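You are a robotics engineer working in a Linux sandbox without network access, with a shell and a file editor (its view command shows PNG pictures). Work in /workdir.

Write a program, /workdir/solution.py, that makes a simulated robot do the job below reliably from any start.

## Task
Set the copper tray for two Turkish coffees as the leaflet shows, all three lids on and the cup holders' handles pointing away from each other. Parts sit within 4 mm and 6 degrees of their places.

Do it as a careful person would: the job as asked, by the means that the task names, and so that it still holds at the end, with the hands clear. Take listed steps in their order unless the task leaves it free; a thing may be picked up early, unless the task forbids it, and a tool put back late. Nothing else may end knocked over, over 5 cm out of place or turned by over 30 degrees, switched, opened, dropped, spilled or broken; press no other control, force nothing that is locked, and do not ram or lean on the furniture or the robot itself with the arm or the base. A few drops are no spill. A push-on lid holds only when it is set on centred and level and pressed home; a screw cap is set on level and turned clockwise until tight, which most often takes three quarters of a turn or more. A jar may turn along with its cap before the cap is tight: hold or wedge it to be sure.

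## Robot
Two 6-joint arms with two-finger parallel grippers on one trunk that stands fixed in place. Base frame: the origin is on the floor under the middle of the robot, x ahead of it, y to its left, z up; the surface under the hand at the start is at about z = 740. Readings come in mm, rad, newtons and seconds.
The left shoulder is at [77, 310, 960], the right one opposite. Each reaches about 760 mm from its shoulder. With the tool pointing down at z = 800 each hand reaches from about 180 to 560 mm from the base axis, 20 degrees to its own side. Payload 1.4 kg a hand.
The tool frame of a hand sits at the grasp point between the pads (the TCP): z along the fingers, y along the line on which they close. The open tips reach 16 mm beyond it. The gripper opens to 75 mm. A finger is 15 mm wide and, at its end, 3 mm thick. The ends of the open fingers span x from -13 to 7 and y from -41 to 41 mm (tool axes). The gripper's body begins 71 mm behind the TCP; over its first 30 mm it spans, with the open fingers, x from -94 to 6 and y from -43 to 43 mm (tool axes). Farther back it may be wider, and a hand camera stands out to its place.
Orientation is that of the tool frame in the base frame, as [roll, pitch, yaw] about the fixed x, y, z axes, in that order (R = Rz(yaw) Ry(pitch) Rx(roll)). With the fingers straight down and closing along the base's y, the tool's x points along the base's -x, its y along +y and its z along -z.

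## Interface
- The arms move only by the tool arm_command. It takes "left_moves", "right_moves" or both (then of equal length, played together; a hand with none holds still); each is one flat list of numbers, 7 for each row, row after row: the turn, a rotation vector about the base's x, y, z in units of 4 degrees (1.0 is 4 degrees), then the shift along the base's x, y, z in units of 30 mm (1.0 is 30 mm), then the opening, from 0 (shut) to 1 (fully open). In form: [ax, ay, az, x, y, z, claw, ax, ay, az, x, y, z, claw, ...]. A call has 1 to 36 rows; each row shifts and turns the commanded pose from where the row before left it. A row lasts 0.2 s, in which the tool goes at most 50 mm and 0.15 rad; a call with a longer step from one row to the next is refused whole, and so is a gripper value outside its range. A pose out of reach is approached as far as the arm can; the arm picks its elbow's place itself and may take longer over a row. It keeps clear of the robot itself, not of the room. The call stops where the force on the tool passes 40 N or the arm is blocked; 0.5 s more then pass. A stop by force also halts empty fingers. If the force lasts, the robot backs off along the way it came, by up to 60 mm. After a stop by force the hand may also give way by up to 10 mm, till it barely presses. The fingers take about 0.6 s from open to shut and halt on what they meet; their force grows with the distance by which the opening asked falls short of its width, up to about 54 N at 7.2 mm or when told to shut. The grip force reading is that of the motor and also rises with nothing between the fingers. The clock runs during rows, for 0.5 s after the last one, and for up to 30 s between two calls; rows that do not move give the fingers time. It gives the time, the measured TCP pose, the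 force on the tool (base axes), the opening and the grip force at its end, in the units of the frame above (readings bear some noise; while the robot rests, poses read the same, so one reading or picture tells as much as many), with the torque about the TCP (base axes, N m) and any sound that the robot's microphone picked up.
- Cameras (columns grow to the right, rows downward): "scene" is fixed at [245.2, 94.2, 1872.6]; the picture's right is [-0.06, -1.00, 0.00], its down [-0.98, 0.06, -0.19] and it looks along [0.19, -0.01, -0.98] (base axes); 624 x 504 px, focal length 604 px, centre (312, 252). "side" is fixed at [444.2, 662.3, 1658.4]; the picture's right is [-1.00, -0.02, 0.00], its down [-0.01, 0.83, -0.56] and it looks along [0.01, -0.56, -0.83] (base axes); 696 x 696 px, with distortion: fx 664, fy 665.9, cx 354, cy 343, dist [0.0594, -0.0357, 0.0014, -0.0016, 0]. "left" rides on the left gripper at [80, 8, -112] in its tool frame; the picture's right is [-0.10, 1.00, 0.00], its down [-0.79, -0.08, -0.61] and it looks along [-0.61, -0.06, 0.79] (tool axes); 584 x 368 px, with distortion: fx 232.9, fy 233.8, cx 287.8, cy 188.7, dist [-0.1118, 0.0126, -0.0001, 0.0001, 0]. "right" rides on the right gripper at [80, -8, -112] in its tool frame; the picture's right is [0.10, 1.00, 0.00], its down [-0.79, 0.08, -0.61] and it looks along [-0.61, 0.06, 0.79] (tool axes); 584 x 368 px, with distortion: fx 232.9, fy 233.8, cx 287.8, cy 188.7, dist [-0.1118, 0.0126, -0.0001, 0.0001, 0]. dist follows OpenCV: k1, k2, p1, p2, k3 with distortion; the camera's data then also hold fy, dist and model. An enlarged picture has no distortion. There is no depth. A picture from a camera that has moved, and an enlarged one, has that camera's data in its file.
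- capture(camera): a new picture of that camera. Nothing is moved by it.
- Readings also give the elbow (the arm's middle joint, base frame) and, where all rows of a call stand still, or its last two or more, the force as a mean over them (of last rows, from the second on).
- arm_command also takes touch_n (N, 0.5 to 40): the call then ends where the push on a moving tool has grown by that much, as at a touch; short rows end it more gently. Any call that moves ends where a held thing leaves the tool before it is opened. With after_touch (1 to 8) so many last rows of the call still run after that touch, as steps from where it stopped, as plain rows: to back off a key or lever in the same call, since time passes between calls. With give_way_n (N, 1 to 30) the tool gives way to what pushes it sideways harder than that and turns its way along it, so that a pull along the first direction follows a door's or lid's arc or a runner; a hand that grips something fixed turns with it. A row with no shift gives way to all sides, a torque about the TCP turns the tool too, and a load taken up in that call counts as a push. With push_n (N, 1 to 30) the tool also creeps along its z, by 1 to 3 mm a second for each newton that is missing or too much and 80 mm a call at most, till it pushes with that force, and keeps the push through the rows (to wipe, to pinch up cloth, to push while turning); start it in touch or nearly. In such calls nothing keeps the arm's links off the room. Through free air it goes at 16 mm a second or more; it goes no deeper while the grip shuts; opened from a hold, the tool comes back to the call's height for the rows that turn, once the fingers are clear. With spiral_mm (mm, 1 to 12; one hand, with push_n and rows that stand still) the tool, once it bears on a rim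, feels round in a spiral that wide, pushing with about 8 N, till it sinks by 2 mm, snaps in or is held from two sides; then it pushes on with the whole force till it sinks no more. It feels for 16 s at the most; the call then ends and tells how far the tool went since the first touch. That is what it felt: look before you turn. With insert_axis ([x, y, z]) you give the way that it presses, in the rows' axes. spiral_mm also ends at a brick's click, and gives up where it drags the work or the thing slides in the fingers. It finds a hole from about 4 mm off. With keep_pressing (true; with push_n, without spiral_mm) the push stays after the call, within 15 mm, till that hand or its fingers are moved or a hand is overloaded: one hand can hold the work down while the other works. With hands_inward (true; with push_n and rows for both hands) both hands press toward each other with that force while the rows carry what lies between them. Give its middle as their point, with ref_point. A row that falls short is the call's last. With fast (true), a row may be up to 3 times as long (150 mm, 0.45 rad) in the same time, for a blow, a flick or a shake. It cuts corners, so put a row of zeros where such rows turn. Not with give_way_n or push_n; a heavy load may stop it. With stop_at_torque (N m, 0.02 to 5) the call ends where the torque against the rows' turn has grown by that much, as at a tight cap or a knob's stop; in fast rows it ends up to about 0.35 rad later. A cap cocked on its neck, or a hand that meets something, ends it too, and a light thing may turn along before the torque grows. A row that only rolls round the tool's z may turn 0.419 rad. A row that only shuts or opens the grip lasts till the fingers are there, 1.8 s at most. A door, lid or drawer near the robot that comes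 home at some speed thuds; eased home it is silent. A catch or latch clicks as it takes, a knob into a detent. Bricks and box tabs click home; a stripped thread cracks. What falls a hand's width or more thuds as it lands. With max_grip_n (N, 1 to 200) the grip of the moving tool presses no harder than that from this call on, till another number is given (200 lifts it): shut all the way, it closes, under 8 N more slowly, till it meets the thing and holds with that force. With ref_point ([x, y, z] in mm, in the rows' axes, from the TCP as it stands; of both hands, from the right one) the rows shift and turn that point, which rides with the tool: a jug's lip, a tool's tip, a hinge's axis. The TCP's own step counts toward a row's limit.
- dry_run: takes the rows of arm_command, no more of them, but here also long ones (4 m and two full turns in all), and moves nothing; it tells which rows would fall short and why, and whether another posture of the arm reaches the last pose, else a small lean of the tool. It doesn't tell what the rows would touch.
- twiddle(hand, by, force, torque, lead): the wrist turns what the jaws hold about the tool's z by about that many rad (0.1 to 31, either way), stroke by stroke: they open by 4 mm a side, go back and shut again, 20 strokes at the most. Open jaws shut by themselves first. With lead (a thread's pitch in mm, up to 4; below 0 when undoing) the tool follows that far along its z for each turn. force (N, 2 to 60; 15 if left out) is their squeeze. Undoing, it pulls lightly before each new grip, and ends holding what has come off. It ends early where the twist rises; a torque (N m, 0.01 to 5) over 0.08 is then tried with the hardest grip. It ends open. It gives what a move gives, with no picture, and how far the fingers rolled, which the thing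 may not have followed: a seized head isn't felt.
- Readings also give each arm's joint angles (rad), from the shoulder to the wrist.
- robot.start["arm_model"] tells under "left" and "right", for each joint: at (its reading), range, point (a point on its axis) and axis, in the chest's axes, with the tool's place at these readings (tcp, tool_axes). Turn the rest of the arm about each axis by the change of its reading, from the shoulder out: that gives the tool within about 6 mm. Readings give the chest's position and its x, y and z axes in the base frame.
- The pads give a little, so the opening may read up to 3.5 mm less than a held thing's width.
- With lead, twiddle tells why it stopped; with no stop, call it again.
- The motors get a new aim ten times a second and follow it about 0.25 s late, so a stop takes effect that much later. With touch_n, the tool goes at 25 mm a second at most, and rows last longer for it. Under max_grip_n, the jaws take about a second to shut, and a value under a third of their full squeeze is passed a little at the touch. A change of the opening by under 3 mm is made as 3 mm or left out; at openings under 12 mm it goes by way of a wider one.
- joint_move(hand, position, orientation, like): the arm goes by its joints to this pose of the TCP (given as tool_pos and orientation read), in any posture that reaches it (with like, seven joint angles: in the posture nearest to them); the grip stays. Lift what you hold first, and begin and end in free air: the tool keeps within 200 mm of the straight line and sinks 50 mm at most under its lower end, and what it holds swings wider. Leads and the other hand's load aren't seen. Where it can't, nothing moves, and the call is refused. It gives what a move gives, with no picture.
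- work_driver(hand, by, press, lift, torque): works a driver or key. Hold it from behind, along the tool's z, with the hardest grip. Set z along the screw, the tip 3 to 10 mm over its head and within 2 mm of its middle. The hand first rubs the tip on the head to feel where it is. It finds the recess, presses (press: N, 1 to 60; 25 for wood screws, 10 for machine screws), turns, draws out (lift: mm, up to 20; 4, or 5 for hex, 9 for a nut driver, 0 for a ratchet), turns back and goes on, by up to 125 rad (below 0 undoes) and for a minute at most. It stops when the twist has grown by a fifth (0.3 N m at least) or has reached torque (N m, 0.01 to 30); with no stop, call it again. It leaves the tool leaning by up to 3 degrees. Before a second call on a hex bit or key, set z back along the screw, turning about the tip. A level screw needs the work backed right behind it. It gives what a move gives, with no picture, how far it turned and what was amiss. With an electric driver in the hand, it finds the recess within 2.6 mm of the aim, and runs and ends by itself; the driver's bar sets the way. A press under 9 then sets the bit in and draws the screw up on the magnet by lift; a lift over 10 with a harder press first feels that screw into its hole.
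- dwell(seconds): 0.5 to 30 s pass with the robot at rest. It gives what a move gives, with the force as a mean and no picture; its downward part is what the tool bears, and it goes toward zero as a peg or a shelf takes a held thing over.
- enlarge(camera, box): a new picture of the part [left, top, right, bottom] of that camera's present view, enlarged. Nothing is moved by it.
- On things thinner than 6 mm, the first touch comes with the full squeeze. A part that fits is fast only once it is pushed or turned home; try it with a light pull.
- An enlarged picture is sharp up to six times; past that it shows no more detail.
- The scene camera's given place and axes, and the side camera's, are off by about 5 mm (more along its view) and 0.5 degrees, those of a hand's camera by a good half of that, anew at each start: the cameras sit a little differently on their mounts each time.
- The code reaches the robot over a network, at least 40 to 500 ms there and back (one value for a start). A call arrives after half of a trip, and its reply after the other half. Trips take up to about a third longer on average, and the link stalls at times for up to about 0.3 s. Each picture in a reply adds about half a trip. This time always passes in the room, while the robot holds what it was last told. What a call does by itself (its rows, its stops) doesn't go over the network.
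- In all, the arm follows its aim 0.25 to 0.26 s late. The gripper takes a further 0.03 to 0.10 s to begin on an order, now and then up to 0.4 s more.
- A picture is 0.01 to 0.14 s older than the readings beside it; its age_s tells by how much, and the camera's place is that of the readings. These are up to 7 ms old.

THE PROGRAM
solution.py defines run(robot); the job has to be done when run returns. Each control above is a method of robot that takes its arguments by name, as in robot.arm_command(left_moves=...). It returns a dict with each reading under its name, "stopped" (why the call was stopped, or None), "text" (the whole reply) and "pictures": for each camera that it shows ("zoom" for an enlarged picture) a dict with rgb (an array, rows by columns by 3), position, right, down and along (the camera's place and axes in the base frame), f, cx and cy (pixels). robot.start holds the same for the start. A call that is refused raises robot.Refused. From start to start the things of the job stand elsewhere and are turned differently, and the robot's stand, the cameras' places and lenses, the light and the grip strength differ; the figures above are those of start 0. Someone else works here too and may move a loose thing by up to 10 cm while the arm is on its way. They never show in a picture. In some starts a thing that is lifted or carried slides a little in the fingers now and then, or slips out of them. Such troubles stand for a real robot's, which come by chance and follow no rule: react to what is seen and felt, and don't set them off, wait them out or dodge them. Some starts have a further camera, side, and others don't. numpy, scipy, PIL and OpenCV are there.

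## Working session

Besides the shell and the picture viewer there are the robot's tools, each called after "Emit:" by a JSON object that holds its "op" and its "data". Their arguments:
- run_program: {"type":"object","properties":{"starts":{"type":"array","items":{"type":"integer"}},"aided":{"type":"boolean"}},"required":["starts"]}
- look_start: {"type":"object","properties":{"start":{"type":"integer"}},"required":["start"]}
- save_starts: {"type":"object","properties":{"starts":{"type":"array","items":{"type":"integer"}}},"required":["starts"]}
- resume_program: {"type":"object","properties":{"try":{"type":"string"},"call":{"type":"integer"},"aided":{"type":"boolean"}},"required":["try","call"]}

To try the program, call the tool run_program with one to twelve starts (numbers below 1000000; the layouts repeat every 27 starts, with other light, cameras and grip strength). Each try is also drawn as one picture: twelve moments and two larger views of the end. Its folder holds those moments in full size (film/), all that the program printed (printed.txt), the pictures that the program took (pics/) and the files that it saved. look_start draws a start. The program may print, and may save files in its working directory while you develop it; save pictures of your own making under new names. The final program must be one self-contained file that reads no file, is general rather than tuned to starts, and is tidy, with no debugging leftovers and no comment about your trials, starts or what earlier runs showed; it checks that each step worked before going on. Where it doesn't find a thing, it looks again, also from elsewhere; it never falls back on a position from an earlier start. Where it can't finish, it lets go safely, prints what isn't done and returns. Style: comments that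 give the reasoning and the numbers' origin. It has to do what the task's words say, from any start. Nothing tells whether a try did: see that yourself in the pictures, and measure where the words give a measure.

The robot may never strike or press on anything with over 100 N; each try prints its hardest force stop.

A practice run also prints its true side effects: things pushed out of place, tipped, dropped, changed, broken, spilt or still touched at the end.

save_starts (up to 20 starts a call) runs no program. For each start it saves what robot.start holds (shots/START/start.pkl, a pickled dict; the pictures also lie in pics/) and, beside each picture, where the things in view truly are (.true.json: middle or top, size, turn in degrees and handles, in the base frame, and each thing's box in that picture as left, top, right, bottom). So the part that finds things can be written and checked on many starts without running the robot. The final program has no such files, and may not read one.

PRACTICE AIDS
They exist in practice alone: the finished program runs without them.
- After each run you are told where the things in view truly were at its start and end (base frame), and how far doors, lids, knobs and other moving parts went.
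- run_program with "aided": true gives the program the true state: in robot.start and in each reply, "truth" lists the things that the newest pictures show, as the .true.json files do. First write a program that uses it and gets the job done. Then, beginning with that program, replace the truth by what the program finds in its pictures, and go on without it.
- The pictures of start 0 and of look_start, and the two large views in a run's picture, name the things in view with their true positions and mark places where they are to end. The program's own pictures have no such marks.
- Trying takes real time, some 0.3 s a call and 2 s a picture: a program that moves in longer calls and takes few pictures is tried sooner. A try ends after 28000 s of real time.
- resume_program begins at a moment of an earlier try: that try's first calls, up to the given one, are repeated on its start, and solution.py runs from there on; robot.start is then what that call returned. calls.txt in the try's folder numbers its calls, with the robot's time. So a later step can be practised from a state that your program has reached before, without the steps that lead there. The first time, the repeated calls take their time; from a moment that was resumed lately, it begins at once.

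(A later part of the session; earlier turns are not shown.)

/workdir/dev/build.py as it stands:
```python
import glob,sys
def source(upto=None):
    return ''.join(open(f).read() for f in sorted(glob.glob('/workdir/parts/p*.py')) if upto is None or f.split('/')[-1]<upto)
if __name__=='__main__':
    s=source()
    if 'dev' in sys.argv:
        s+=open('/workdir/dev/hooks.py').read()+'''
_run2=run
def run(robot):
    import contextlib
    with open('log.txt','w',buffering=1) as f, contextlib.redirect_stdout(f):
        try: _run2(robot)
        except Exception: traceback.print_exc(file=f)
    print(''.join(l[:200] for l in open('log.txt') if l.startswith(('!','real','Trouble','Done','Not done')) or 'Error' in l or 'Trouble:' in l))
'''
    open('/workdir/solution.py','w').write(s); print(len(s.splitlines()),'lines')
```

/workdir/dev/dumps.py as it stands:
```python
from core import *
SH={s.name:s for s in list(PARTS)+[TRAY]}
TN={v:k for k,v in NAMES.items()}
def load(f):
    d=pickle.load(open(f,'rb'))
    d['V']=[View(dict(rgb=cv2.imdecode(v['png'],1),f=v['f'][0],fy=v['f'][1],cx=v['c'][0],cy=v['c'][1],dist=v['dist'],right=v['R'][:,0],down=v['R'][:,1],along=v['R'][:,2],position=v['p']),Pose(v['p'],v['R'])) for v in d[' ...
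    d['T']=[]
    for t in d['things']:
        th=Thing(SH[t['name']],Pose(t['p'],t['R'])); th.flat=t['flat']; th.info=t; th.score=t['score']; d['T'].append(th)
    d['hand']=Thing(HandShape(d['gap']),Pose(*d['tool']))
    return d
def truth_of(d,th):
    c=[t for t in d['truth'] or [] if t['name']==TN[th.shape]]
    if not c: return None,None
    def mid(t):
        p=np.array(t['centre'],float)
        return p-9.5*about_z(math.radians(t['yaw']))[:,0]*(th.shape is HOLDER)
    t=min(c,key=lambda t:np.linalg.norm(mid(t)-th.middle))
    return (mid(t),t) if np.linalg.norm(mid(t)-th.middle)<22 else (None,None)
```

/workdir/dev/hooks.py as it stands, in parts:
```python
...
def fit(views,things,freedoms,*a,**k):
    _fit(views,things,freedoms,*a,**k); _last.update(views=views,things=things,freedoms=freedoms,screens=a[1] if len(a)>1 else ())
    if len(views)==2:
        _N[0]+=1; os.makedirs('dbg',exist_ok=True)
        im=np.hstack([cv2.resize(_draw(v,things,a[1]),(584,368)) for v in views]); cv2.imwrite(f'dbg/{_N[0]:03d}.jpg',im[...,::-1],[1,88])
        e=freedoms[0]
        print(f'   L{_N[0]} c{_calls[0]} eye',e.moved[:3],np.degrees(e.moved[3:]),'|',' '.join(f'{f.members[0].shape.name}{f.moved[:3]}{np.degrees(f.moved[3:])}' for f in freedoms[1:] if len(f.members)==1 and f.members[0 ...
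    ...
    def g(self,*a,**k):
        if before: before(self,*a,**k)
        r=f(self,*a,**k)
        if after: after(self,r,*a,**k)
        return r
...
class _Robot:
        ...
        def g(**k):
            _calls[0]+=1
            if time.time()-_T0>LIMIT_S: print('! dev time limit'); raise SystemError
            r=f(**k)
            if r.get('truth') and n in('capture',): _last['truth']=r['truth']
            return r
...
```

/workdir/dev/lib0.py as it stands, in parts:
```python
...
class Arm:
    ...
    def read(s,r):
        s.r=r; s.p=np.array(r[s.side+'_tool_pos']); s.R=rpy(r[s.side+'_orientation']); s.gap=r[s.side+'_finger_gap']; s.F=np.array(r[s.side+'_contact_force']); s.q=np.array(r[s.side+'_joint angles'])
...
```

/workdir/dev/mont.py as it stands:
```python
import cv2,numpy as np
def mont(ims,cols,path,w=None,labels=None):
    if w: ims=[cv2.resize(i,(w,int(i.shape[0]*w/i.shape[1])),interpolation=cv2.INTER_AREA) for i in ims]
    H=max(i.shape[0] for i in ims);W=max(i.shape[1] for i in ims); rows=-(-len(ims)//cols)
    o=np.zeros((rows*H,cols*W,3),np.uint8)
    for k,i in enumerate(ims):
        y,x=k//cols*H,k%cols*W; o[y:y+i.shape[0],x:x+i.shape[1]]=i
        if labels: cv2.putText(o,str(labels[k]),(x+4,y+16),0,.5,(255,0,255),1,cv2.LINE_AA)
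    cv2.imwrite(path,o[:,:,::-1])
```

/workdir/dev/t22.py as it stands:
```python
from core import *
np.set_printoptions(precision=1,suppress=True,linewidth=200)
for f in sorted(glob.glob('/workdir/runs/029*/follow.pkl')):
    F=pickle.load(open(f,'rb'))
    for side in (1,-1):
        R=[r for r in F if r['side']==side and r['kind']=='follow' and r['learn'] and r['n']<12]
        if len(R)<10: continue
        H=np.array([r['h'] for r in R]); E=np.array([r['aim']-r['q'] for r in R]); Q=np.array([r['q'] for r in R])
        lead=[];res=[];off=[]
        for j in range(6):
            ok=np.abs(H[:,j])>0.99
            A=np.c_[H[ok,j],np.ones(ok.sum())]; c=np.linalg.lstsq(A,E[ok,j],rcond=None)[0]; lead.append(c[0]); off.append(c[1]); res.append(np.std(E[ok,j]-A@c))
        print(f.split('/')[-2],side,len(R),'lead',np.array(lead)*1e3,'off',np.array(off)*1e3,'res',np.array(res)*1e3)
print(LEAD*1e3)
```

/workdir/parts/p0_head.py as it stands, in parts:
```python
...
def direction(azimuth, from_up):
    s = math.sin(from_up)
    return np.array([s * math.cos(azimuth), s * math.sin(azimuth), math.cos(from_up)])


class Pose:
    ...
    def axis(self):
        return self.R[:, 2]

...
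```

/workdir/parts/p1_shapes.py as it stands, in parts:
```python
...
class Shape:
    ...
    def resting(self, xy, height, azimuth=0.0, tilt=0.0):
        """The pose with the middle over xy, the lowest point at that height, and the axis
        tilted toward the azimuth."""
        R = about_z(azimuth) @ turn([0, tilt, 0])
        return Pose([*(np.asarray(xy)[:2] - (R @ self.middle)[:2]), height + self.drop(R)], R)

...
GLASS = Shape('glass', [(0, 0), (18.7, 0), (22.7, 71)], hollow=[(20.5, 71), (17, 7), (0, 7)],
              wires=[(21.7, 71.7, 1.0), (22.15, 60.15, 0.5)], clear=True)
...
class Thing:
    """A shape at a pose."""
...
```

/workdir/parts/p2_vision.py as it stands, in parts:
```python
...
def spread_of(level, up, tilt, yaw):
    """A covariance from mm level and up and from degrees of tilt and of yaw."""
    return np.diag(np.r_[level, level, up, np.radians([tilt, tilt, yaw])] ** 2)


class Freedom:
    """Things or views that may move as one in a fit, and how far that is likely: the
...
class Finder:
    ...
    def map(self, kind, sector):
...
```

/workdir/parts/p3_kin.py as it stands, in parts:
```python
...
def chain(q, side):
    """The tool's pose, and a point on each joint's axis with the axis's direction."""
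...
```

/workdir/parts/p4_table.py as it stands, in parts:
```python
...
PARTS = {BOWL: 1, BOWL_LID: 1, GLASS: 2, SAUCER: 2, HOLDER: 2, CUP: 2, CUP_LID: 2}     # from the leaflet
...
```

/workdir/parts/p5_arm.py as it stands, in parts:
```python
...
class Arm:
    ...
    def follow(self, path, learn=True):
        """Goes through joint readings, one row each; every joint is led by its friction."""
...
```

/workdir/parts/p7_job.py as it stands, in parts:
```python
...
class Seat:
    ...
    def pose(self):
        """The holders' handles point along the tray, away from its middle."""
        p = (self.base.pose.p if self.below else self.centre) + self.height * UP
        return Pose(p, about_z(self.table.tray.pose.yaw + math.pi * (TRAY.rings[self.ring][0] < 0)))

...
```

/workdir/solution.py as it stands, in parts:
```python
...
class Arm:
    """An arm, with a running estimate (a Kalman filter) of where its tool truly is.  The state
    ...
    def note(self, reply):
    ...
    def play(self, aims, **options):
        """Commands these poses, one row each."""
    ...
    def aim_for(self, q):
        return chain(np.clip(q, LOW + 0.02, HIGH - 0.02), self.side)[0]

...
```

View /workdir/pics/a.png

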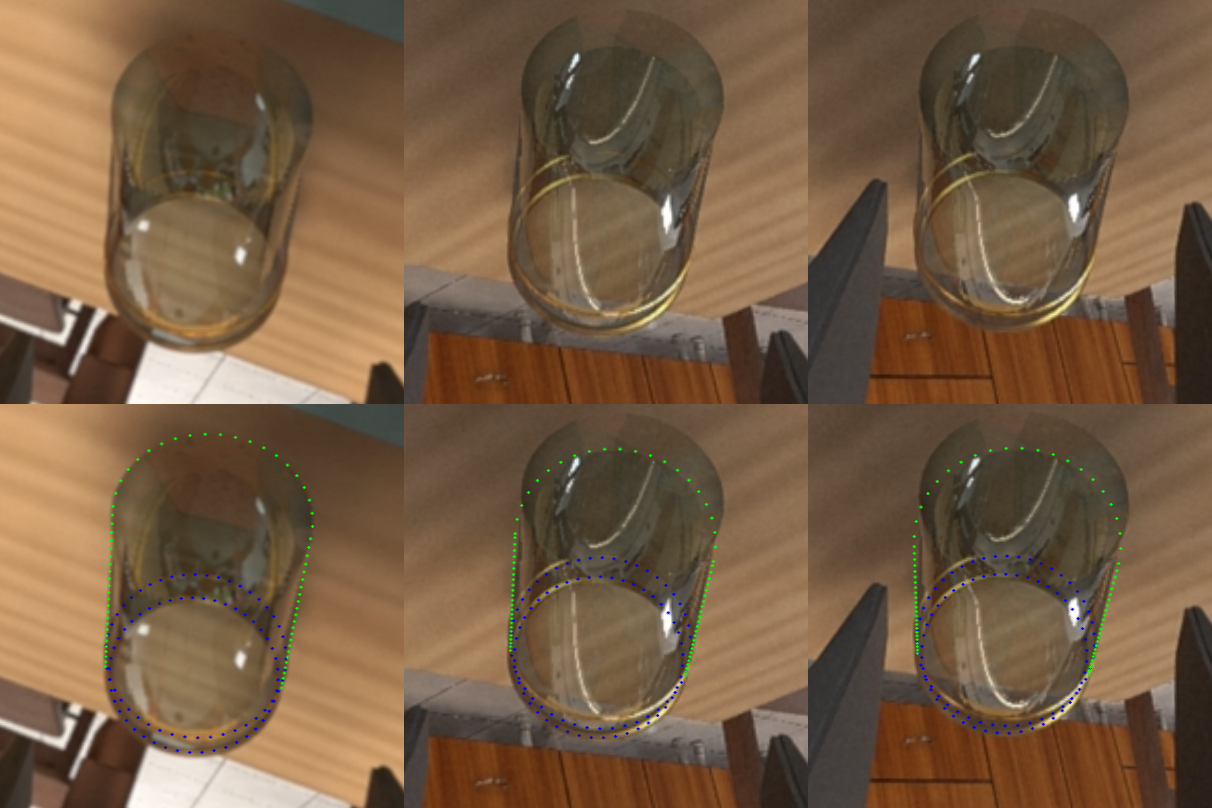

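```bash
cd /workdir/dev && cat > t25.py <<'E'
from dumps import *
for s in PARTS: print(s.name,np.degrees(s.rests))
rng=np.random.default_rng(0)
for f in ['029_start9/dump/039','029_start20/dump/045','029_start20/dump/046']:
    d=load(f'/workdir/runs/{f}.pkl'); g=[t for t in d['T'] if t.info['target']][0]; V=d['V']
    az=math.atan2(g.pose.axis[1],g.pose.axis[0]); m=g.middle
    def tr(off):
        t=Thing(GLASS,GLASS.resting(m[:2]+off,740,az,GLASS.rests[1] if abs(GLASS.rests[1]-1.5)<.2 else GLASS.rests[0]))
        fit(V,[t],[Freedom([t],t.middle,spread_of(4,1,0.01,6))],np.geomspace(10,1.5,5),[d['hand']]); return t
    print(f,[(round(t.score,2),round(t.gold,2),(t.middle-m).round(1).tolist()) for t in map(tr,[[0,0],[3,3],[-3,3],[-4,-4]])])
    for r in (12,20,35,60):
        print(r,np.sort([tr(r*direction(a,math.pi/2)[:2]).score for a in np.arange(10)*.628]))
E
python t25.py; head -c 1500 ../runs/029_start1/calls.txt; ls ../runs/029_start1
```

```text
bowl [180.     0.    77.54]
bowl lid [125.99   0.  ]
glass [180.     0.    86.78]
saucer [180.   0.]
holder [180.     0.    72.26]
cup [180.     0.    46.04  78.    82.48]
cup lid [126.2    0.    50.41]
029_start9/dump/039 [(0.15, 0.04, [4.6, -1.7, 14.5]), (0.15, 0.03, [5.2, 1.6, 14.5]), (0.15, 0.03, [3.2, 1.4, 14.9]), (0.14, 0.03, [3.1, -2.0, 14.7])]
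12 [0.1  0.1  0.12 0.12 0.13 0.13 0.13 0.14 0.16 0.18]
20 [0.1  0.11 0.11 0.13 0.13 0.13 0.14 0.15 0.17 0.18]
35 [0.09 0.11 0.13 0.14 0.15 0.16 0.16 0.16 0.19 0.22]
60 [0.05 0.05 0.07 0.09 0.1  0.11 0.12 0.14 0.15 0.26]
029_start20/dump/045 [(0.2, 0.02, [1.1, -1.8, 11.5]), (0.19, 0.02, [3.8, 0.7, 11.9]), (0.19, 0.01, [-1.1, 3.9, 11.5]), (0.2, 0.02, [0.5, -1.8, 11.6])]
12 [0.14 0.15 0.15 0.16 0.16 0.17 0.17 0.18 0.19 0.24]
20 [0.14 0.14 0.15 0.15 0.15 0.16 0.17 0.17 0.17 0.26]
35 [0.12 0.13 0.14 0.15 0.15 0.16 0.17 0.17 0.19 0.25]
60 [0.06 0.1  0.11 0.11 0.11 0.11 0.14 0.16 0.17 0.25]
029_start20/dump/046 [(0.19, 0.02, [1.9, -2.8, 12.0]), (0.19, 0.03, [6.8, 3.2, 10.8]), (0.19, 0.02, [-0.3, -1.2, 11.5]), (0.19, 0.02, [-2.1, -6.1, 12.2])]
12 [0.17 0.17 0.18 0.18 0.19 0.2  0.2  0.21 0.22 0.23]
20 [0.15 0.17 0.18 0.18 0.19 0.19 0.19 0.21 0.22 0.22]
35 [0.11 0.14 0.15 0.15 0.17 0.19 0.2  0.23 0.23 0.24]
60 [0.06 0.07 0.09 0.11 0.15 0.15 0.15 0.16 0.23 0.28]
1 4.4 s arm_command
2 8.9 s arm_command
3 9.0 s enlarge
4 9.2 s enlarge
5 9.3 s enlarge
6 9.5 s enlarge
7 9.7 s enlarge
8 9.9 s enlarge
9 10.0 s enlarge
10 10.2 s enlarge
11 10.5 s enlarge
12 23.0 s enlarge
13 23.3 s enlarge
14 23.7 s enlarge
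15 24.6 s enlarge
16 25.0 s enlarge
17 25.9 s enlarge
18 26.3 s enlarge
19 26.9 s enlarge
20 27.5 s enlarge
21 28.0 s enlarge
22 29.1 s enlarge
23 29.7 s enlarge
24 30.7 s enlarge
25 31.8 s enlarge
26 39.4 s enlarge
27 45.4 s arm_command
28 45.5 s enlarge
29 45.8 s capture
30 45.9 s enlarge
31 49.6 s arm_command
32 49.7 s capture
33 49.9 s enlarge
34 55.9 s arm_command
35 56.0 s capture
36 56.2 s enlarge
37 58.5 s arm_command
38 58.5 s capture
39 58.7 s enlarge
40 60.7 s arm_command
41 60.8 s capture
42 61.0 s enlarge
43 62.2 s arm_command
44 63.2 s arm_command
45 64.3 s arm_command
46 65.4 s arm_command
47 67.6 s arm_command
48 69.4 s arm_command
49 69.5 s capture
50 69.7 s enlarge
51 73.8 s arm_command
52 73.9 s capture
53 74.0 s enlarge
54 76.2 s arm_command
55 76.3 s capture
56 76.6 s enlarge
57 77.8 s arm_command
58 78.8 s arm_command
59 79.8 s arm_command
60 79.9 s capture
61 80.1 s enlarge
62 81.7 s arm_command
63 81.8 s capture
64 82.0 s enlarge
65 83.4 s arm_command
66 85.2 s arm_command
67 85.3 s capture
68 85.5 s enlarge
69 87.5 s arm_command
70 87.6 s capture
71 87.8 s enlarge
72 93.3 s arm_command
73 93.5 s enlarge
74 93.7 s enlarge
75 98.8 s arm_command
76 98.9 s enlarge
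77 99.2 s capture
78 99.4 s enlarge
79 103.0 s arm_cocalls.txt
dbg
dump
film
film.png
follow.pkl
inf.pkl
log.txt
pics
printed.txt
solution.py
table.pkl
```

```bash
cd /workdir/dev && sed -i 's/GLASS.rests\[1\] if abs(GLASS.rests\[1\]-1.5)<.2 else GLASS.rests\[0\]/GLASS.rests[2]/' t25.py && python t25.py | tail -15
cat > t26.py <<'E'
from core import *
F=pickle.load(open('/workdir/runs/029_start1/follow.pkl','rb'))
np.set_printoptions(precision=0,suppress=True,linewidth=200)
lo,hi=map(int,sys.argv[1:3])
for e in F:
    if lo<=e['c']<=hi:
        want=e['path'][-1] if e['kind']=='follow' else None
        tool=lambda q:chain(q,e['side'])[0].p
        print(e['c'],e['kind'][:3],e['side'],e['held'],'q',np.round(e['q'],2).tolist(),'dq',(e['q']-e['q0'])*1e3,'aim-q',(e['aim']-e['q'])*1e3,'sag',e['sag']*1e3,'miss',(tool(e['q'])-tool(want)) if want is not None else '', 'aim-tool',tool(e['aim'])-tool(e['q']))
E
grep -n "CHOOSE\|PUT" ../runs/029_start1/log.txt | cut -c1-130 | sed -n 1,60p
```

```text
029_start9/dump/039 [(0.45, 0.21, [-0.0, 0.0, 0.0]), (0.45, 0.21, [0.4, 0.0, -0.2]), (0.45, 0.21, [-0.4, 0.0, 0.2]), (0.45, 0.21, [-0.6, -0.0, 0.3])]
12 [0.24 0.25 0.27 0.32 0.45 0.45 0.45 0.45 0.45 0.45]
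20 [0.1  0.11 0.12 0.12 0.14 0.14 0.18 0.27 0.32 0.32]
35 [0.07 0.08 0.09 0.1  0.1  0.11 0.13 0.15 0.25 0.33]
60 [0.02 0.03 0.04 0.05 0.07 0.1  0.11 0.11 0.17 0.24]
029_start20/dump/045 [(0.55, 0.35, [-1.8, 3.1, -3.0]), (0.55, 0.35, [-1.7, 3.0, -3.1]), (0.55, 0.35, [-2.3, 3.5, -2.7]), (0.55, 0.35, [-2.0, 3.2, -2.9])]
12 [0.29 0.29 0.38 0.49 0.55 0.55 0.55 0.55 0.55 0.55]
20 [0.09 0.1  0.15 0.16 0.19 0.22 0.33 0.37 0.38 0.55]
35 [0.09 0.12 0.13 0.13 0.14 0.16 0.17 0.21 0.27 0.28]
60 [0.07 0.07 0.07 0.1  0.1  0.1  0.12 0.17 0.19 0.26]
029_start20/dump/046 [(0.47, 0.22, [-1.7, 2.9, -3.2]), (0.47, 0.22, [-1.6, 2.9, -3.2]), (0.47, 0.22, [-2.2, 3.3, -2.9]), (0.47, 0.22, [-1.8, 3.0, -3.1])]
12 [0.23 0.24 0.26 0.37 0.38 0.38 0.44 0.47 0.47 0.47]
20 [0.1  0.12 0.14 0.16 0.17 0.2  0.22 0.27 0.37 0.47]
35 [0.1  0.13 0.14 0.14 0.17 0.2  0.25 0.25 0.26 0.29]
60 [0.08 0.09 0.09 0.09 0.14 0.15 0.16 0.22 0.25 0.27]
2:CHOOSE c26 t78 bowl [638.  317.3 770.1] left cost 1.0 lean 30 bowl None
8:CHOOSE c33 t87 bowl [638.  317.3 770.1] left cost 1.0 lean 30 bowl None
34:PUT c71 bowl ok [ 0.2 -1.  -0. ] tilt 0.0 score 0.75 yaw 0.0
36:CHOOSE c74 t128 bowl lid [628.1 -95.3 776.7] right cost 1.4 lean 34 bowl None
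42:CHOOSE c81 t136 bowl lid [628.1 -95.3 776.7] right cost 1.6 lean 34 bowl None
113:PUT c173 bowl lid ok [ 0.7 -0.1  0. ] tilt 0.0 score 0.70 yaw 0.0
116:CHOOSE c176 t223 bowl lid [494.2 119.1 810.6] left cost 0.0 lean 0 bowl None
148:PUT c218 bowl lid ok [0.2 0.1 0. ] tilt 0.0 score 0.83 yaw 0.0
150:CHOOSE c222 t270 glass [664.9 401.7 780.4] left cost 1.5 lean 38 glass+ None
173:PUT c255 glass ok [1.  0.6 0. ] tilt 0.0 score 0.72 yaw 0.0
174:CHOOSE c255 t305 glass [ 670.8 -321.5  780.5] right cost 1.5 lean 38 glass- None
204:PUT c300 glass ok [ 0.6  0.9 -0. ] tilt 0.0 score 0.58 yaw 0.0
208:CHOOSE c305 t366 saucer [452.3 316.1 755.8] left cost 4.2 lean 53 saucer+ None
255:PUT c370 saucer ok [ 2.1 -0.4  0. ] tilt 0.0 score 0.77 yaw 0.0
256:CHOOSE c370 t445 saucer [ 410.2 -140.9  751.9] left cost 5.1 lean 54 saucer- None
267:CHOOSE c404 t491 saucer [ 402.  -156.7  759.3] right cost 5.5 lean 50 saucer- None
293:PUT c446 saucer ok [ 0.9  1.2 -0. ] tilt 0.0 score 0.73 yaw 0.0
299:CHOOSE c453 t553 holder [ 416.8 -291.9  765.7] right cost 0.1 lean 8 saucer- None
321:PUT c489 holder ok [-0.3 -0.3  0. ] tilt 0.0 score 0.68 yaw -0.4
322:CHOOSE c489 t596 holder [416.1 497.4 766.4] left cost 12.8 lean 28 saucer+ (array([259.8, 159.4, 756.2]), array([0. , 1. , 0.3
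334:PUT c520 holder relay [-2.8  1.6  1.2] tilt 71.8 score 0.71 yaw 1.8
335:CHOOSE c520 t638 holder [256.1 181.4 764.2] left cost 2.8 lean 35 saucer+ None
386:PUT c591 holder ok [0.1 0.3 0. ] tilt 0.0 score 0.77 yaw 2.0
392:CHOOSE c598 t740 cup [ 555.2 -171.4  770.9] right cost 1.6 lean 8 saucer- None
414:PUT c635 cup ok [-0.7 -0.3 -0. ] tilt 0.0 score 0.58 yaw 0.0
415:CHOOSE c635 t794 cup [560.8 321.8 770.9] left cost 2.9 lean 30 saucer+ None
477:PUT c740 cup relay [-0.2 -0.2  0. ] tilt 0.0 score 0.82 yaw 0.0
485:CHOOSE c759 t952 cup [ 341.7 -135.9  762.9] left cost 2.9 lean 30 saucer+ None
512:PUT c800 cup ok [-0.  -0.5  0. ] tilt 0.0 score 0.84 yaw 0.0
521:CHOOSE c807 t1010 cup [596.7  64.8 784.4] left cost 1.6 lean 30 None (array([ 340., -140.,  740.]), array([0., 0., 1.]))
544:PUT c855 cup relay [-0.   0.4  0. ] tilt 0.0 score 0.82 yaw 0.0
545:CHOOSE c855 t1068 holder [597.   64.8 769.1] left cost 1.0 lean 30 saucer+ None
585:PUT c908 holder ok [ 0.4 -0.   0. ] tilt 0.0 score 0.76 yaw -1.7
592:CHOOSE c915 t1134 cup [ 340.  -139.6  762.9] left cost 2.9 lean 30 saucer+ None
623:PUT c959 cup ok [-1.1 -0.2 -0. ] tilt 0.0 score 0.86 yaw 0.0
631:CHOOSE c966 t1197 cup lid [ 558.6 -271.1  770.7] right cost 0.2 lean 15 saucer- None
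657:PUT c1005 cup lid ok [ 1.4  0.6 -0. ] tilt 0.0 score 0.78 yaw 0.0
658:CHOOSE c1005 t1244 cup lid [538.9 390.1 770.7] left cost 1.0 lean 30 saucer+ None
688:PUT c1048 cup lid ok [ 1.5 -0.9  0. ] tilt 0.0 score 0.82 yaw 0.0
```

```bash
cd /workdir/dev && python t26.py 82 173 | cut -c1-260; sed -n 42,113p ../runs/029_start1/log.txt | grep -v "^   L" | cut -c1-150 | head -70
```

```text
82 fol -1 None q [0.4, 1.01, 0.9, 0.68, 1.68, -0.12] dq [-117.  437. -471. -349.  374.  757.] aim-q [-6. 13. 10. -9.  5.  3.] sag [-3.  3. -6.  2.  0. -2.] miss [ 1. -1. -0.] aim-tool [ -1.  -5. -10.]
85 fol -1 None q [0.39, 1.18, 0.71, 0.74, 1.67, -0.14] dq [ -13.  165. -195.   58.   -8.  -16.] aim-q [ -4.  22. -22.  12.  -5.  -4.] sag [-3.  1. -3. -0. -1. -3.] miss [ 0. -1.  1.] aim-tool [ 0. -2. -6.]
88 fol -1 None q [0.38, 1.24, 0.67, 0.71, 1.67, -0.14] dq [ -4.  61. -39. -31.   0.  -1.] aim-q [ -5.   9.   2. -15. -10.  -9.] sag [-1.  5. -8.  3.  1. -0.] miss [1. 0. 1.] aim-tool [ 2. -1. -5.]
91 tri -1 None q [0.39, 1.24, 0.67, 0.72, 1.67, -0.14] dq [ 3. -1.  0.  5. -2. -2.] aim-q [-1. 10.  2. -2. -8. -7.] sag [-1.  0.  2. -3. -1. -2.] miss  aim-tool [-2. -0. -7.]
92 tri -1 None q [0.38, 1.24, 0.67, 0.71, 1.67, -0.14] dq [-3.  1. -2. -6.  1. -0.] aim-q [-5. 10.  4. -5. -8. -7.] sag [-2.  0.  2. -4. -1. -2.] miss  aim-tool [-1. -2. -7.]
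93 fol -1 None q [0.38, 1.24, 0.68, 0.7, 1.67, -0.14] dq [  0.  -4.  16. -13.  -0.   0.] aim-q [ -5. -17.  19. -11.  -8.  -6.] sag [-2.  0.  2. -3. -2. -2.] miss [ 1.  0. -0.] aim-tool [ 1. -1.  4.]
95 fol -1 bowl lid q [0.38, 1.25, 0.58, 0.81, 1.66, -0.14] dq [  -2.   22. -110.  129.   -7.   -0.] aim-q [ -5.  15. -35.  18.  -6.  -1.] sag [-2. -2.  6. -4. -1. -2.] miss [-3. -1. -7.] aim-tool [ 2. -1.  1.]
98 fol -1 bowl lid q [0.75, 1.02, 0.82, 0.69, 1.54, 0.03] dq [ 366. -228.  242. -127. -122.  166.] aim-q [  4. -27.  20. -26.  -6.   4.] sag [ -2.  -0. -10.   4.   1.  -1.] miss [-1. -2. -3.] aim-tool [-0.  5. 11.]
101 fol -1 bowl lid q [0.76, 1.0, 0.98, 0.52, 1.56, 0.04] dq [  13.  -25.  158. -165.   15.   13.] aim-q [  3. -22.  17. -25.   3.   7.] sag [-1. -7.  0. -8.  1. -1.] miss [-0. -1.  0.] aim-tool [2. 4. 9.]
104 tri -1 bowl lid q [0.76, 0.99, 1.0, 0.5, 1.57, 0.04] dq [  2.  -5.  18. -20.   8.   1.] aim-q [  6. -17.  -2. -10.  12.   6.] sag [ -1.  -7.   3. -13.  -2.  -0.] miss  aim-tool [ 2.  5. 11.]
105 tri -1 bowl lid q [0.77, 0.99, 1.0, 0.49, 1.58, 0.04] dq [ 7.  1. -3. -7. 12. -1.] aim-q [  2. -18.   1. -18.   3.  -7.] sag [  1.  -7.   3. -10.   2.  -0.] miss  aim-tool [ 4.  4. 12.]
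106 tri -1 bowl lid q [0.77, 1.0, 1.0, 0.49, 1.58, 0.03] dq [-3.  0. -1. -4. -2. -6.] aim-q [ -1. -18.   2. -13.  -5.  -2.] sag [  0.  -7.   3. -12.   0.  -2.] miss  aim-tool [ 3.  3. 12.]
109 tri -1 bowl lid q [0.77, 0.99, 1.0, 0.49, 1.58, 0.03] dq [-1. -2.  5. -5. -0. -0.] aim-q [ -0. -16.  -3.   1.  -5.  -1.] sag [  1.  -7.   3. -11.  -0.  -2.] miss  aim-tool [ 1.  2. 10.]
110 tri -1 bowl lid q [0.77, 0.99, 1.0, 0.49, 1.58, 0.03] dq [ 0. -0. -0.  0.  0.  0.] aim-q [ -0. -16.  -3.  -0.  -5.  -1.] sag [ 1. -7.  3. -8. -0. -2.] miss  aim-tool [ 1.  2. 10.]
111 tri -1 bowl lid q [0.77, 0.99, 1.0, 0.49, 1.58, 0.03] dq [0. 0. 0. 0. 0. 0.] aim-q [ -0. -16.  -3.   1.  -5.  -1.] sag [ 1. -7.  3. -6. -0. -2.] miss  aim-tool [ 1.  2. 10.]
114 tri -1 bowl lid q [0.77, 0.99, 1.0, 0.49, 1.58, 0.03] dq [-2. -0. -0.  0.  0.  0.] aim-q [ -4. -16.  -3.   3. -15.  -2.] sag [ 1. -7.  3. -5. -0. -2.] miss  aim-tool [ 1.  1. 10.]
115 tri -1 bowl lid q [0.76, 1.0, 1.0, 0.5, 1.57, 0.03] dq [-1.  2. -5. 15. -8. -1.] aim-q [ -4. -18.   2. -10. -12.  -1.] sag [-0. -7.  3. -3. -4. -2.] miss  aim-tool [ 3.  2. 11.]
116 tri -1 bowl lid q [0.76, 0.99, 1.0, 0.5, 1.56, 0.03] dq [-1. -1.  1. -3. -5. -0.] aim-q [ -4. -18.   1. -16.  -8.  -0.] sag [-1. -7.  3. -8. -5. -2.] miss  aim-tool [ 4.  3. 12.]
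117 fol -1 bowl lid q [0.76, 1.0, 1.0, 0.48, 1.56, 0.03] dq [ -3.   9.   1. -22.  -7.  -7.] aim-q [ -2.  13.  20. -17.  -6.  -1.] sag [-1. -7.  3. -9. -4. -2.] miss [2. 1. 6.] aim-tool [ -2.  -3. -13.]
120 fol -1 bowl lid q [0.76, 0.93, 1.15, 0.35, 1.56, 0.03] dq [  -1.  -72.  154. -127.    4.    9.] aim-q [ -5. -30.  26. -27.   3.   3.] sag [-1. -7.  3. -9. -4. -2.] miss [ 0.  0. -2.] aim-tool [ 4. -1. 11.]
123 fol -1 bowl lid q [0.76, 0.93, 1.15, 0.35, 1.56, 0.03] dq [ 1. -2.  0. -3. -2.  0.] aim-q [ -7. -26.  -6. -19. -13.  -0.] sag [ -1. -12.  10. -14.  -5.  -2.] miss [-1. -0. -2.] aim-tool [ 7.  4. 20.]
124 tri -1 bowl lid q [0.76, 0.93, 1.15, 0.35, 1.56, 0.03] dq [-0.  1. -6.  1.  0. -0.] aim-q [ -6. -26.   0. -23. -13.  -0.] sag [ -2. -12.   7. -13.  -5.  -3.] miss  aim-tool [ 6.  4. 18.]
125 tri -1 bowl lid q [0.76, 0.93, 1.15, 0.34, 1.56, 0.04] dq [-1. -3.  2. -7. -3.  1.] aim-q [ -5. -23.  -2. -16. -10.  -1.] sag [ -2. -12.   7. -16.  -5.  -3.] miss  aim-tool [ 6.  3. 16.]
126 tri -1 bowl lid q [0.76, 0.93, 1.15, 0.34, 1.56, 0.04] dq [ 0. -1. -3.  3.  3.  1.] aim-q [ -5. -22.   1.  -6.  -0.  -1.] sag [ -3. -12.   7. -16.  -5.  -3.] miss  aim-tool [ 5. -0. 13.]
129 tri -1 bowl lid q [0.76, 0.92, 1.15, 0.34, 1.56, 0.04] dq [-1. -1.  2.  0. -2. -0.] aim-q [ -5. -21.  -0.  -2. -11.  -1.] sag [ -3. -12.   7. -14.  -5.  -3.] miss  aim-tool [ 3.  1. 13.]
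130 tri -1 bowl lid q [0.76, 0.92, 1.15, 0.35, 1.56, 0.04] dq [-0. -0. -0.  1. -0. -0.] aim-q [ -5. -21.   0.  -2. -11.  -1.] sag [ -3. -12.   7. -11.  -5.  -3.] miss  aim-tool [ 3.  1. 12.]
131 tri -1 bowl lid q [0.76, 0.92, 1.15, 0.35, 1.56, 0.04] dq [0. 0. 0. 0. 0. 0.] aim-q [ -5. -21.   0.   1. -11.  -1.] sag [ -3. -12.   7.  -9.  -5.  -3.] miss  aim-tool [ 2.  0. 12.]
134 tri -1 bowl lid q [0.76, 0.92, 1.15, 0.35, 1.56, 0.04] dq [ 0. -1.  0.  1.  0.  0.] aim-q [ -5. -20.  -0.   1. -11.  -1.] sag [ -3. -12.   7.  -6.  -5.  -3.] miss  aim-tool [ 2.  0. 11.]
135 tri -1 bowl lid q [0.76, 0.92, 1.15, 0.35, 1.56, 0.04] dq [-0. -0.  1. -1. -0. -0.] aim-q [ -5. -19.  -1.   4. -10.  -1.] sag [ -3. -12.   7.  -5.  -5.  -3.] miss  aim-tool [ 2.  0. 11.]
136 tri -1 bowl lid q [0.76, 0.92, 1.15, 0.35, 1.56, 0.04] dq [ 0. -0. -0.  0.  0.  0.] aim-q [ -5. -19.  -1.   5. -11.  -1.] sag [ -3. -12.   7.  -3.  -5.  -3.] miss  aim-tool [ 2. -0. 11.]
137 fol -1 bowl lid q [0.76, 0.92, 1.19, 0.31, 1.55, 0.03] dq [ -1.   1.  38. -36.  -5.  -0.] aim-q [ -3.  15.  11. -20.  -5.   4.] sag [ -3. -12.   7.  -2.  -5.  -3.] miss [-2. -2.  4.] aim-tool [ -0.  -1. -10.]
140 fol -1 bowl lid q [0.76, 0.92, 1.19, 0.31, 1.55, 0.04] dq [ 1. -1. -1.  4.  3.  3.] aim-q [ -4.  -0. -19.  16.  -4.   2.] sag [ -3. -12.   7.  -2.  -5.  -3.] miss [-2. -1. -4.] aim-tool [3. 0. 5.]
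143 fol -1 bowl lid q [0.76, 0.92, 1.17, 0.33, 1.55, 0.04] dq [  0.   0. -14.  17.  -1.  -1.] aim-q [  0. -11. -12.   4.   5.  -4.] sag [ -3. -12.  -1.   4.  -6.  -3.] miss [-1. -1. -2.] aim-tool [ 3.  2. 10.]
144 tri -1 bowl lid q [0.76, 0.92, 1.17, 0.33, 1.56, 0.04] dq [ 2. -1. -1. -2.  2.  0.] aim-q [ -1. -10. -11. -11.   1.  -4.] sag [ -3. -12.  -2.   0.  -5.  -4.] miss  aim-tool [ 5.  4. 12.]
145 tri -1 bowl lid q [0.76, 0.92, 1.17, 0.33, 1.55, 0.03] dq [-3.  1. -6.  1. -2. -3.] aim-q [ -3. -11.  -5. -13.   3.  -1.] sag [ -3. -12.  -2.  -3.  -4.  -4.] miss  aim-tool [ 5.  2. 10.]
146 tri -1 bowl lid q [0.76, 0.92, 1.17, 0.33, 1.56, 0.03] dq [ 4. -2.  3. -2.  1.  1.] aim-q [ -1.  -9.  -8. -11.   2.  -2.] sag [ -2. -12.  -2.  -5.  -4.  -4.] miss  aim-tool [ 5.  3. 10.]
149 fol -1 bowl lid q [0.76, 0.93, 1.18, 0.31, 1.56, 0.03] dq [  1.   8.   8. -23.   3.   0.] aim-q [  3.   8.  16. -20.   3.   1.] sag [ -2. -12.  -2.  -5.  -3.  -4.] miss [2. 0. 6.] aim-tool [-2. -0. -8.]
152 fol -1 bowl lid q [0.76, 0.93, 1.17, 0.32, 1.56, 0.03] dq [ 1. -2. -7. 16.  0.  1.] aim-q [  2. -30. -11.   6.  -4.   5.] sag [ -2. -12.  -2.  -5.  -3.  -4.] miss [ 1. -0. -2.] aim-tool [ 2.  5. 21.]
155 tri -1 bowl lid q [0.76, 0.92, 1.16, 0.33, 1.56, 0.04] dq [ -1.  -3. -14.   6.  -3.   0.] aim-q [  3. -27.   3. -15.  -1.   4.] sag [ -2. -14.  -1.  -3.  -4.  -2.] miss  aim-tool [ 2.  5. 17.]
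156 tri -1 bowl lid q [0.76, 0.92, 1.16, 0.33, 1.56, 0.04] dq [ 1. -3.  5.  7.  1. -0.] aim-q [  3. -24.  -2.   3.   2.   5.] sag [ -1. -14.  -1.  -6.  -4.  -2.] miss  aim-tool [ 1.  3. 14.]
157 tri -1 bowl lid q [0.76, 0.92, 1.16, 0.33, 1.56, 0.04] dq [-0. -0. -1.  1. -0. -0.] aim-q [  4. -24.  -1.   2.   2.   5.] sag [ -1. -14.  -1.  -4.  -4.  -2.] miss  aim-tool [ 0.  3. 14.]
160 tri -1 bowl lid q [0.76, 0.92, 1.16, 0.34, 1.55, 0.04] dq [ 0. -1. -1.  3. -7.  1.] aim-q [  3. -23.  -0.   0.  -3.   4.] sag [  0. -14.  -1.  -4.  -4.  -2.] miss  aim-tool [ 0.  4. 13.]
161 tri -1 bowl lid q [0.76, 0.92, 1.16, 0.34, 1.55, 0.04] dq [ 0.  1. -3.  7.  3.  0.] aim-q [  3. -24.   3.  -5.   6.   4.] sag [  0. -14.  -1.  -4.  -1.  -2.] miss  aim-tool [ 1.  3. 13.]
164 fol -1 bowl lid q [0.76, 0.93, 1.18, 0.3, 1.55, 0.04] dq [  2.   7.  23. -40.   2.   2.] aim-q [  1.  14.  -0. -10.   4.   0.] sag [  1. -14.  -1.  -6.  -0.  -2.] miss [-1.  1.  6.] aim-tool [ 0.  0. -7.]
168 fol -1 None q [0.76, 0.86, 1.2, 0.33, 1.55, 0.04] dq [ -1. -66.  27.  21.  -1.  -0.] aim-q [  6. -19.  10.   8.   9.   4.] sag [  1. -14.  -1.  -6.  -0.  -2.] miss [2. 2. 7.] aim-tool [-3. -0.  6.]
171 fol -1 None q [0.76, 0.79, 1.22, 0.36, 1.55, 0.04] dq [  1. -72.  20.  35.   1.   1.] aim-q [  4. -23.  14.   7.   7.   3.] sag [  1. -14.  -1.  -6.  -0.  -2.] miss [2. 2. 6.] aim-tool [-3. -1.  7.]
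CHOOSE c81 t136 bowl lid [628.1 -95.3 776.7] right cost 1.6 lean 34 bowl None
   trim [-0.6  0.3 -1.2] [0. 0. 0.]
   trim [ 1.2 -1.2 -1. ] [0. 0. 0.]
   fingers 0 gap 11.0
      = bowl est[-0.5 -1.6 25.9] T0.0 true[-0.8 -1.  26. ] T0 ; bowl lid est[  1.7  -8.3 102. ] T2.1 true[  0.9  -7.5 101. ] T1 tray [496.  87.] 12.0 
      = bowl est[-0.6 -1.5 25.9] T0.0 true[-0.8 -1.  26. ] T0 ; bowl lid est[-1.9 -3.3 77.4] T2.9 true[-2.2 -2.7 77. ] T1 tray [496.  87.] 12.0 view [
   trim [ 2.2  2.6 -6.8] [ 1.3 -2.6 -0.1]
   trim [ 1.5  2.7 -5.5] [ 1.3 -2.1  0.2]
   trim [ 0.7 -0.1 -6.7] [ 1.4 -1.4  0.2]
      = bowl est[-0.6 -1.5 25.9] T0.0 true[-0.8 -1.  26. ] T0 ; bowl lid est[ 1.  -0.4 77.9] T2.3 true[ 0.4 -0.2 77. ] T3 tray [496.  87.] 12.0 view [
   trim [-0.6 -0.6 -7.3] [ 1.7 -1.6 -0. ]
   trim [-0.8 -0.5 -7.3] [ 1.6 -1.5 -0. ]
   trim [-0.8 -0.5 -7.5] [ 1.6 -1.5 -0. ]
      = bowl est[-0.7 -1.4 25.9] T0.0 true[-0.8 -1.  26. ] T0 ; bowl lid est[ 1.5  0.5 77.6] T3.1 true[ 0.6  0.8 78. ] T3 tray [496.  87.] 12.0 view [
   trim [-0.8 -1.  -7. ] [ 2.6 -1.8  0.1]
   trim [-1.5 -0.3 -7.1] [ 2.6 -1.8  0.2]
   trim [ 1.2  1.1 -5.8] [ 2.9 -2.5 -0.1]
      = bowl est[-0.7 -1.3 25.9] T0.0 true[ 0.4 -0.2 27. ] T3 ; bowl lid est[ 3.1  2.  74.4] T3.0 true[ 2.8  1.3 74. ] T3 tray [496.  87.] 12.0 view [
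      = bowl est[ 0.4 -0.6 26. ] T0.0 true[ 0.4 -0.2 26. ] T0 ; bowl lid est[-1.5 -1.5 74.1] T0.5 true[-2.2 -2.7 74. ] T5 tray [496.  87.] 12.0 view [
   trim [ 1.6  0.1 -5.2] [ 0.1 -0.2 -0. ]
   trim [ 0.5 -0.8 -6.9] [-0.1  0.  -0. ]
   trim [-0.8 -2.3 -9.3] [-0.5  0.3 -0.1]
      = bowl est[ 0.6  0.1 26. ] T0.0 true[ 0.4 -0.2 26. ] T0 ; bowl lid est[ 2.1  0.9 81.6] T0.3 true[ 1.4 -0.4 81. ] T6 tray [496.  87.] 12.0 view [
   trim [ -1.5  -1.1 -10.9] [-0.   0.3  0.1]
   trim [ -1.1  -0.9 -10.7] [-0.1  0.2 -0. ]
   trim [ -1.2  -0.8 -10.9] [-0.1  0.2 -0. ]
      = bowl est[ 0.7  0.2 26. ] T0.0 true[ 0.4 -0.2 26. ] T0 ; bowl lid est[ 1.9  0.5 81.6] T0.2 true[ 1.4 -0.4 81. ] T6 tray [496.  87.] 12.0 view [
   trim [ -1.2  -0.5 -11. ] [-0.   0.2  0. ]
   trim [ -1.   -0.5 -11.6] [-0.   0.2  0. ]
   trim [ -1.1  -0.3 -11.5] [-0.   0.2  0. ]
      = bowl est[ 0.7  0.1 26. ] T0.0 true[ 0.4 -0.2 26. ] T0 ; bowl lid est[-0.7 -0.9 73. ] T0.2 true[-1.9 -1.7 73. ] T6 tray [496.  87.] 12.0 view [
      = bowl est[ 0.6 -0.1 26. ] T0.0 true[ 0.4 -0.2 26. ] T0 ; bowl lid est[-1.3 -1.5 72.9] T0.4 true[-2.2 -2.7 73. ] T5 tray [496.  87.] 12.0 view [
   trim [ 1.7  1.4 -5.1] [ 0.2 -0.5 -0.1]
   trim [ 1.5  0.6 -6. ] [ 0.2 -0.3 -0. ]
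   trim [-1.1  0.7 -7.9] [-0. -0. -0.]
      = bowl est[ 0.6  0.2 26. ] T0.0 true[ 0.2 -1.2 26. ] T0 ; bowl lid est[ 1.  -0.5 78.3] T0.2 true[ 0.2 -1.2 78. ] T6 tray [496.  87.] 12.0 view [
      = bowl est[ 0.7  0.1 26. ] T0.0 true[ 0.2 -1.2 26. ] T0 ; bowl lid est[ 2.8  0.1 74.4] T0.5 true[ 2.4 -0.6 74. ] T6 tray [496.  87.] 12.0 view [
      = bowl est[ 0.9  0.3 26. ] T0.0 true[ 0.2 -1.2 26. ] T0 ; bowl lid est[ 1.  -0.8 74.9] T0.1 true[ 0.2 -1.2 75. ] T6 tray [496.  87.] 12.0 view [
   trim [-0.3  1.1 -4.2] [0.  0.1 0. ]
   trim [ -2.8  -1.6 -10.6] [-0.6  0.5 -0. ]
   trim [-0.6  0.4 -9.7] [-0.2  0.1  0. ]
      = bowl est[ 0.8  0.3 26. ] T0.0 true[ 0.2 -1.2 26. ] T0 ; bowl lid est[ 1.8  0.  81.1] T0.1 true[ 1.2 -1.4 81. ] T6 tray [496.  87.] 12.0 view [
   trim [ -1.1   0.1 -10.4] [0.1 0.1 0. ]
   trim [  0.2  -1.  -11. ] [-0.2 -0.1 -0.2]
      = bowl est[ 0.8  0.3 26. ] T0.0 true[ 0.2 -1.2 26. ] T0 ; bowl lid est[ 0.1  0.1 81.1] T0.5 true[-0.8 -1.  81. ] T6 tray [496.  87.] 12.0 view [
      = bowl est[ 0.8  0.4 26. ] T0.0 true[ 0.2 -1.2 26. ] T0 ; bowl lid est[ 1.3  1.5 74.3] T0.5 true[ 0.6  0.8 74. ] T6 tray [496.  87.] 12.0 view [
   fingers 25.799999999999997 gap 26.0
      = bowl lid est[ 0.6  0.  73. ] T3.0 true[ 0.2 -1.2 73. ] T8 ; bowl est[ 1.4  0.7 26. ] T0.0 true[ 0.2 -1.2 26. ] T0 tray [496.  87.] 12.0 view [
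      = bowl lid est[ 2.1  0.5 70.7] T0.0 true[ 0.2 -1.2 73. ] T8 tray [496.  87.] 12.0 view [ 0.7  0.4 -0.6]
PUT c173 bowl lid ok [ 0.7 -0.1  0. ] tilt 0.0 score 0.70 yaw 0.0
```

```bash
cd /workdir/dev && wc -l exp*.py t22.py && cat exp3.py | head -70; ls /workdir
```

```text
  29 exp1.py
  33 exp2.py
   3 exp3.py
  14 t22.py
  79 total
def _run(robot):
    s=robot.start
    print('!',s['stopped'],' | '.join(l for l in s['text'].split('\n') if not l.startswith(('right','chest'))))
dev
kin0.py
parts
parts_bak1
parts_bak2
parts_bak3
pics
runs
shots
show.py
solution.py
start0
tables
tr.py
```

```bash
cd /workdir/dev && cat > exp4.py <<'E'

def run(robot):
    import pickle
    L=[]; rng=np.random.default_rng(1)
    arm=Arm(robot,-1)
    class R:
        start=robot.start
        def arm_command(s,**k):
            s.r=robot.arm_command(**k); return s.r
    rr=arm.robot=R()
    def rec(tag,qa):
        L.append(dict(tag=tag,aim=np.array(qa),q=arm.q.copy(),j=np.array(rr.r['right_joint angles'])[[0,1,3,4,5,6]],t=rr.r['clock'],p=arm.read.p,f=rr.r['right_contact_force']))
    def go(tag,qs):
        arm.play([arm.aim_for(q) for q in qs]); rec(tag,qs[-1])
    def dwell(tag,qa):
        rr.r=robot.dwell(seconds=1.0); arm.note(rr.r); rec(tag,qa)
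    P=np.array([0.6,0.72,1.1,0.7,1.56,0.03])
    go('in',np.linspace(arm.q,P,20))
    for k in range(2): dwell('dw',P)
    v=np.array([0,-.45,1,-.55,0,0])
    for s in (1,-1,1,-1):
        go('big',list(np.linspace(P-s*.08*v,P+s*.08*v,6))+[P+s*.08*v])
        for k in range(3): dwell('dw',P+s*.08*v)
    go('back',[P]*3)
    for j in (1,2,3):
        for a in np.r_[0:42:3,42:-42:-3,-42:1:3]:
            q=P.copy(); q[j]+=a*1e-3; go(f'tri{j}',[q]*2)
    for j in (1,2,3):
        q=P.copy(); go('back',[P]*3)
        for k in range(40):
            n=[1,3,8][k%3]; to=P.copy(); to[j]+=rng.uniform(-.05,.05)
            go(f'ramp{j}_{n}',list(np.linspace(q,to,n+1)[1:])+[to]); q=to
    q=P.copy()
    for k in range(90):
        n=[1,3,8][k%3]; to=P+rng.uniform(-.04,.04,6)
        go(f'all_{n}',list(np.linspace(q,to,n+1)[1:])+[to]); q=to
        if k%5==0: dwell('dw',q)
    pickle.dump(L,open('exp.pkl','wb'))
E
cd .. && python - <<'E'
import sys; sys.path.insert(0,'dev'); import build
open('solution.py','w').write(build.source('p6')+open('dev/exp4.py').read())
exec(build.source('p4'))
print(chain(np.array([0.6,0.72,1.1,0.7,1.56,0.03]),-1)[0].p)
E
```

```text
[512.56649544  13.39176457 935.25441308]
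```

Emit:
{"op": "run_program", "data": {"starts": [1,9]}}

```text
start 1: the program ran to its end; ended at 585 s after 422 calls; force stops 0; side effects: none; picture: runs/030_start1/film.png
truly, at the start (base frame, mm): copper coffee tray middle [496.0, 87.0, 747.0], turned 12.0 degrees; metal saucer middle [448.0, 319.0, 756.0], turned -88.0 degrees; cup holder middle [404.0, 504.0, 759.0], turned 175.0 degrees; porcelain cup middle [557.0, 325.0, 770.0], turned -177.0 degrees; small cup lid middle [535.0, 393.0, 770.0], turned -171.0 degrees; small water glass middle [660.0, 403.0, 784.0], turned 14.0 degrees; metal saucer middle [404.0, -139.0, 756.0], turned 46.0 degrees; cup holder middle [402.0, -286.0, 769.0], turned 152.0 degrees; porcelain cup middle [550.0, -170.0, 770.0], turned -90.0 degrees; small cup lid middle [553.0, -270.0, 770.0], turned -173.0 degrees; small water glass middle [664.0, -320.0, 784.0], turned -163.0 degrees; footed sweet bowl middle [634.0, 320.0, 770.0], turned -88.0 degrees; large sweet lid middle [625.0, -94.0, 772.0], turned -74.0 degrees; cup board middle [535.0, 367.0, 744.0], turned -88.0 degrees; sweets board middle [545.0, -225.0, 744.0], turned -90.0 degrees
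truly, at the end (base frame, mm): copper coffee tray middle [496.0, 87.0, 747.0], turned 12.0 degrees; metal saucer middle [448.0, 319.0, 756.0], turned -88.0 degrees; cup holder middle [404.0, 504.0, 759.0], turned 175.0 degrees; porcelain cup middle [557.0, 325.0, 770.0], turned -177.0 degrees; small cup lid middle [535.0, 393.0, 770.0], turned -171.0 degrees; small water glass middle [660.0, 403.0, 784.0], turned 14.0 degrees; metal saucer middle [404.0, -139.0, 756.0], turned 46.0 degrees; cup holder middle [402.0, -286.0, 769.0], turned 152.0 degrees; porcelain cup middle [550.0, -170.0, 770.0], turned -90.0 degrees; small cup lid middle [553.0, -270.0, 770.0], turned -173.0 degrees; small water glass middle [664.0, -320.0, 784.0], turned -163.0 degrees; footed sweet bowl middle [634.0, 320.0, 770.0], turned -88.0 degrees; large sweet lid middle [625.0, -94.0, 772.0], turned -74.0 degrees; sweets board middle [545.0, -225.0, 744.0], turned -90.0 degrees; coffee service leaflet middle [809.0, 58.0, 873.0], turned -91.0 degrees; cup board middle [535.0, 367.0, 744.0], turned -88.0 degrees

start 9: the program ran to its end; ended at 717 s after 422 calls; force stops 0; side effects: none; picture: runs/030_start9/film.png
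truly, at the start (base frame, mm): copper coffee tray middle [501.0, 87.0, 747.0], turned 4.0 degrees; metal saucer middle [409.0, 300.0, 756.0], turned -150.0 degrees; cup holder middle [339.0, 451.0, 761.0], turned 175.0 degrees; porcelain cup middle [566.0, 266.0, 770.0], turned 142.0 degrees; small cup lid middle [551.0, 377.0, 770.0], turned 82.0 degrees; small water glass middle [655.0, 385.0, 784.0], turned 150.0 degrees; metal saucer middle [328.0, -169.0, 748.0], turned 29.0 degrees; cup holder middle [396.0, -300.0, 769.0], turned -40.0 degrees; porcelain cup middle [550.0, -170.0, 770.0], turned -90.0 degrees; small cup lid middle [611.0, -287.0, 770.0], turned 85.0 degrees; small water glass middle [748.0, -314.0, 761.0], turned -90.0 degrees; footed sweet bowl middle [643.0, 305.0, 770.0], turned -90.0 degrees; large sweet lid middle [654.0, -91.0, 772.0], turned -6.0 degrees; cup board middle [545.0, 355.0, 744.0], turned -90.0 degrees; sweets board middle [545.0, -225.0, 744.0], turned -90.0 degrees
truly, at the end (base frame, mm): copper coffee tray middle [501.0, 87.0, 747.0], turned 4.0 degrees; metal saucer middle [409.0, 300.0, 756.0], turned -150.0 degrees; cup holder middle [339.0, 451.0, 761.0], turned 175.0 degrees; porcelain cup middle [566.0, 266.0, 770.0], turned 142.0 degrees; small cup lid middle [551.0, 377.0, 770.0], turned 82.0 degrees; small water glass middle [655.0, 385.0, 784.0], turned 150.0 degrees; metal saucer middle [328.0, -169.0, 748.0], turned 29.0 degrees; cup holder middle [396.0, -300.0, 769.0], turned -40.0 degrees; porcelain cup middle [550.0, -170.0, 770.0], turned -90.0 degrees; small cup lid middle [611.0, -287.0, 770.0], turned 85.0 degrees; small water glass middle [748.0, -314.0, 761.0], turned -90.0 degrees; footed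 sweet bowl middle [643.0, 305.0, 770.0], turned -90.0 degrees; large sweet lid middle [654.0, -91.0, 772.0], turned -6.0 degrees; sweets board middle [545.0, -225.0, 744.0], turned -90.0 degrees; coffee service leaflet middle [800.0, 65.0, 873.0], turned -90.0 degrees; cup board middle [545.0, 355.0, 744.0], turned -90.0 degrees
```

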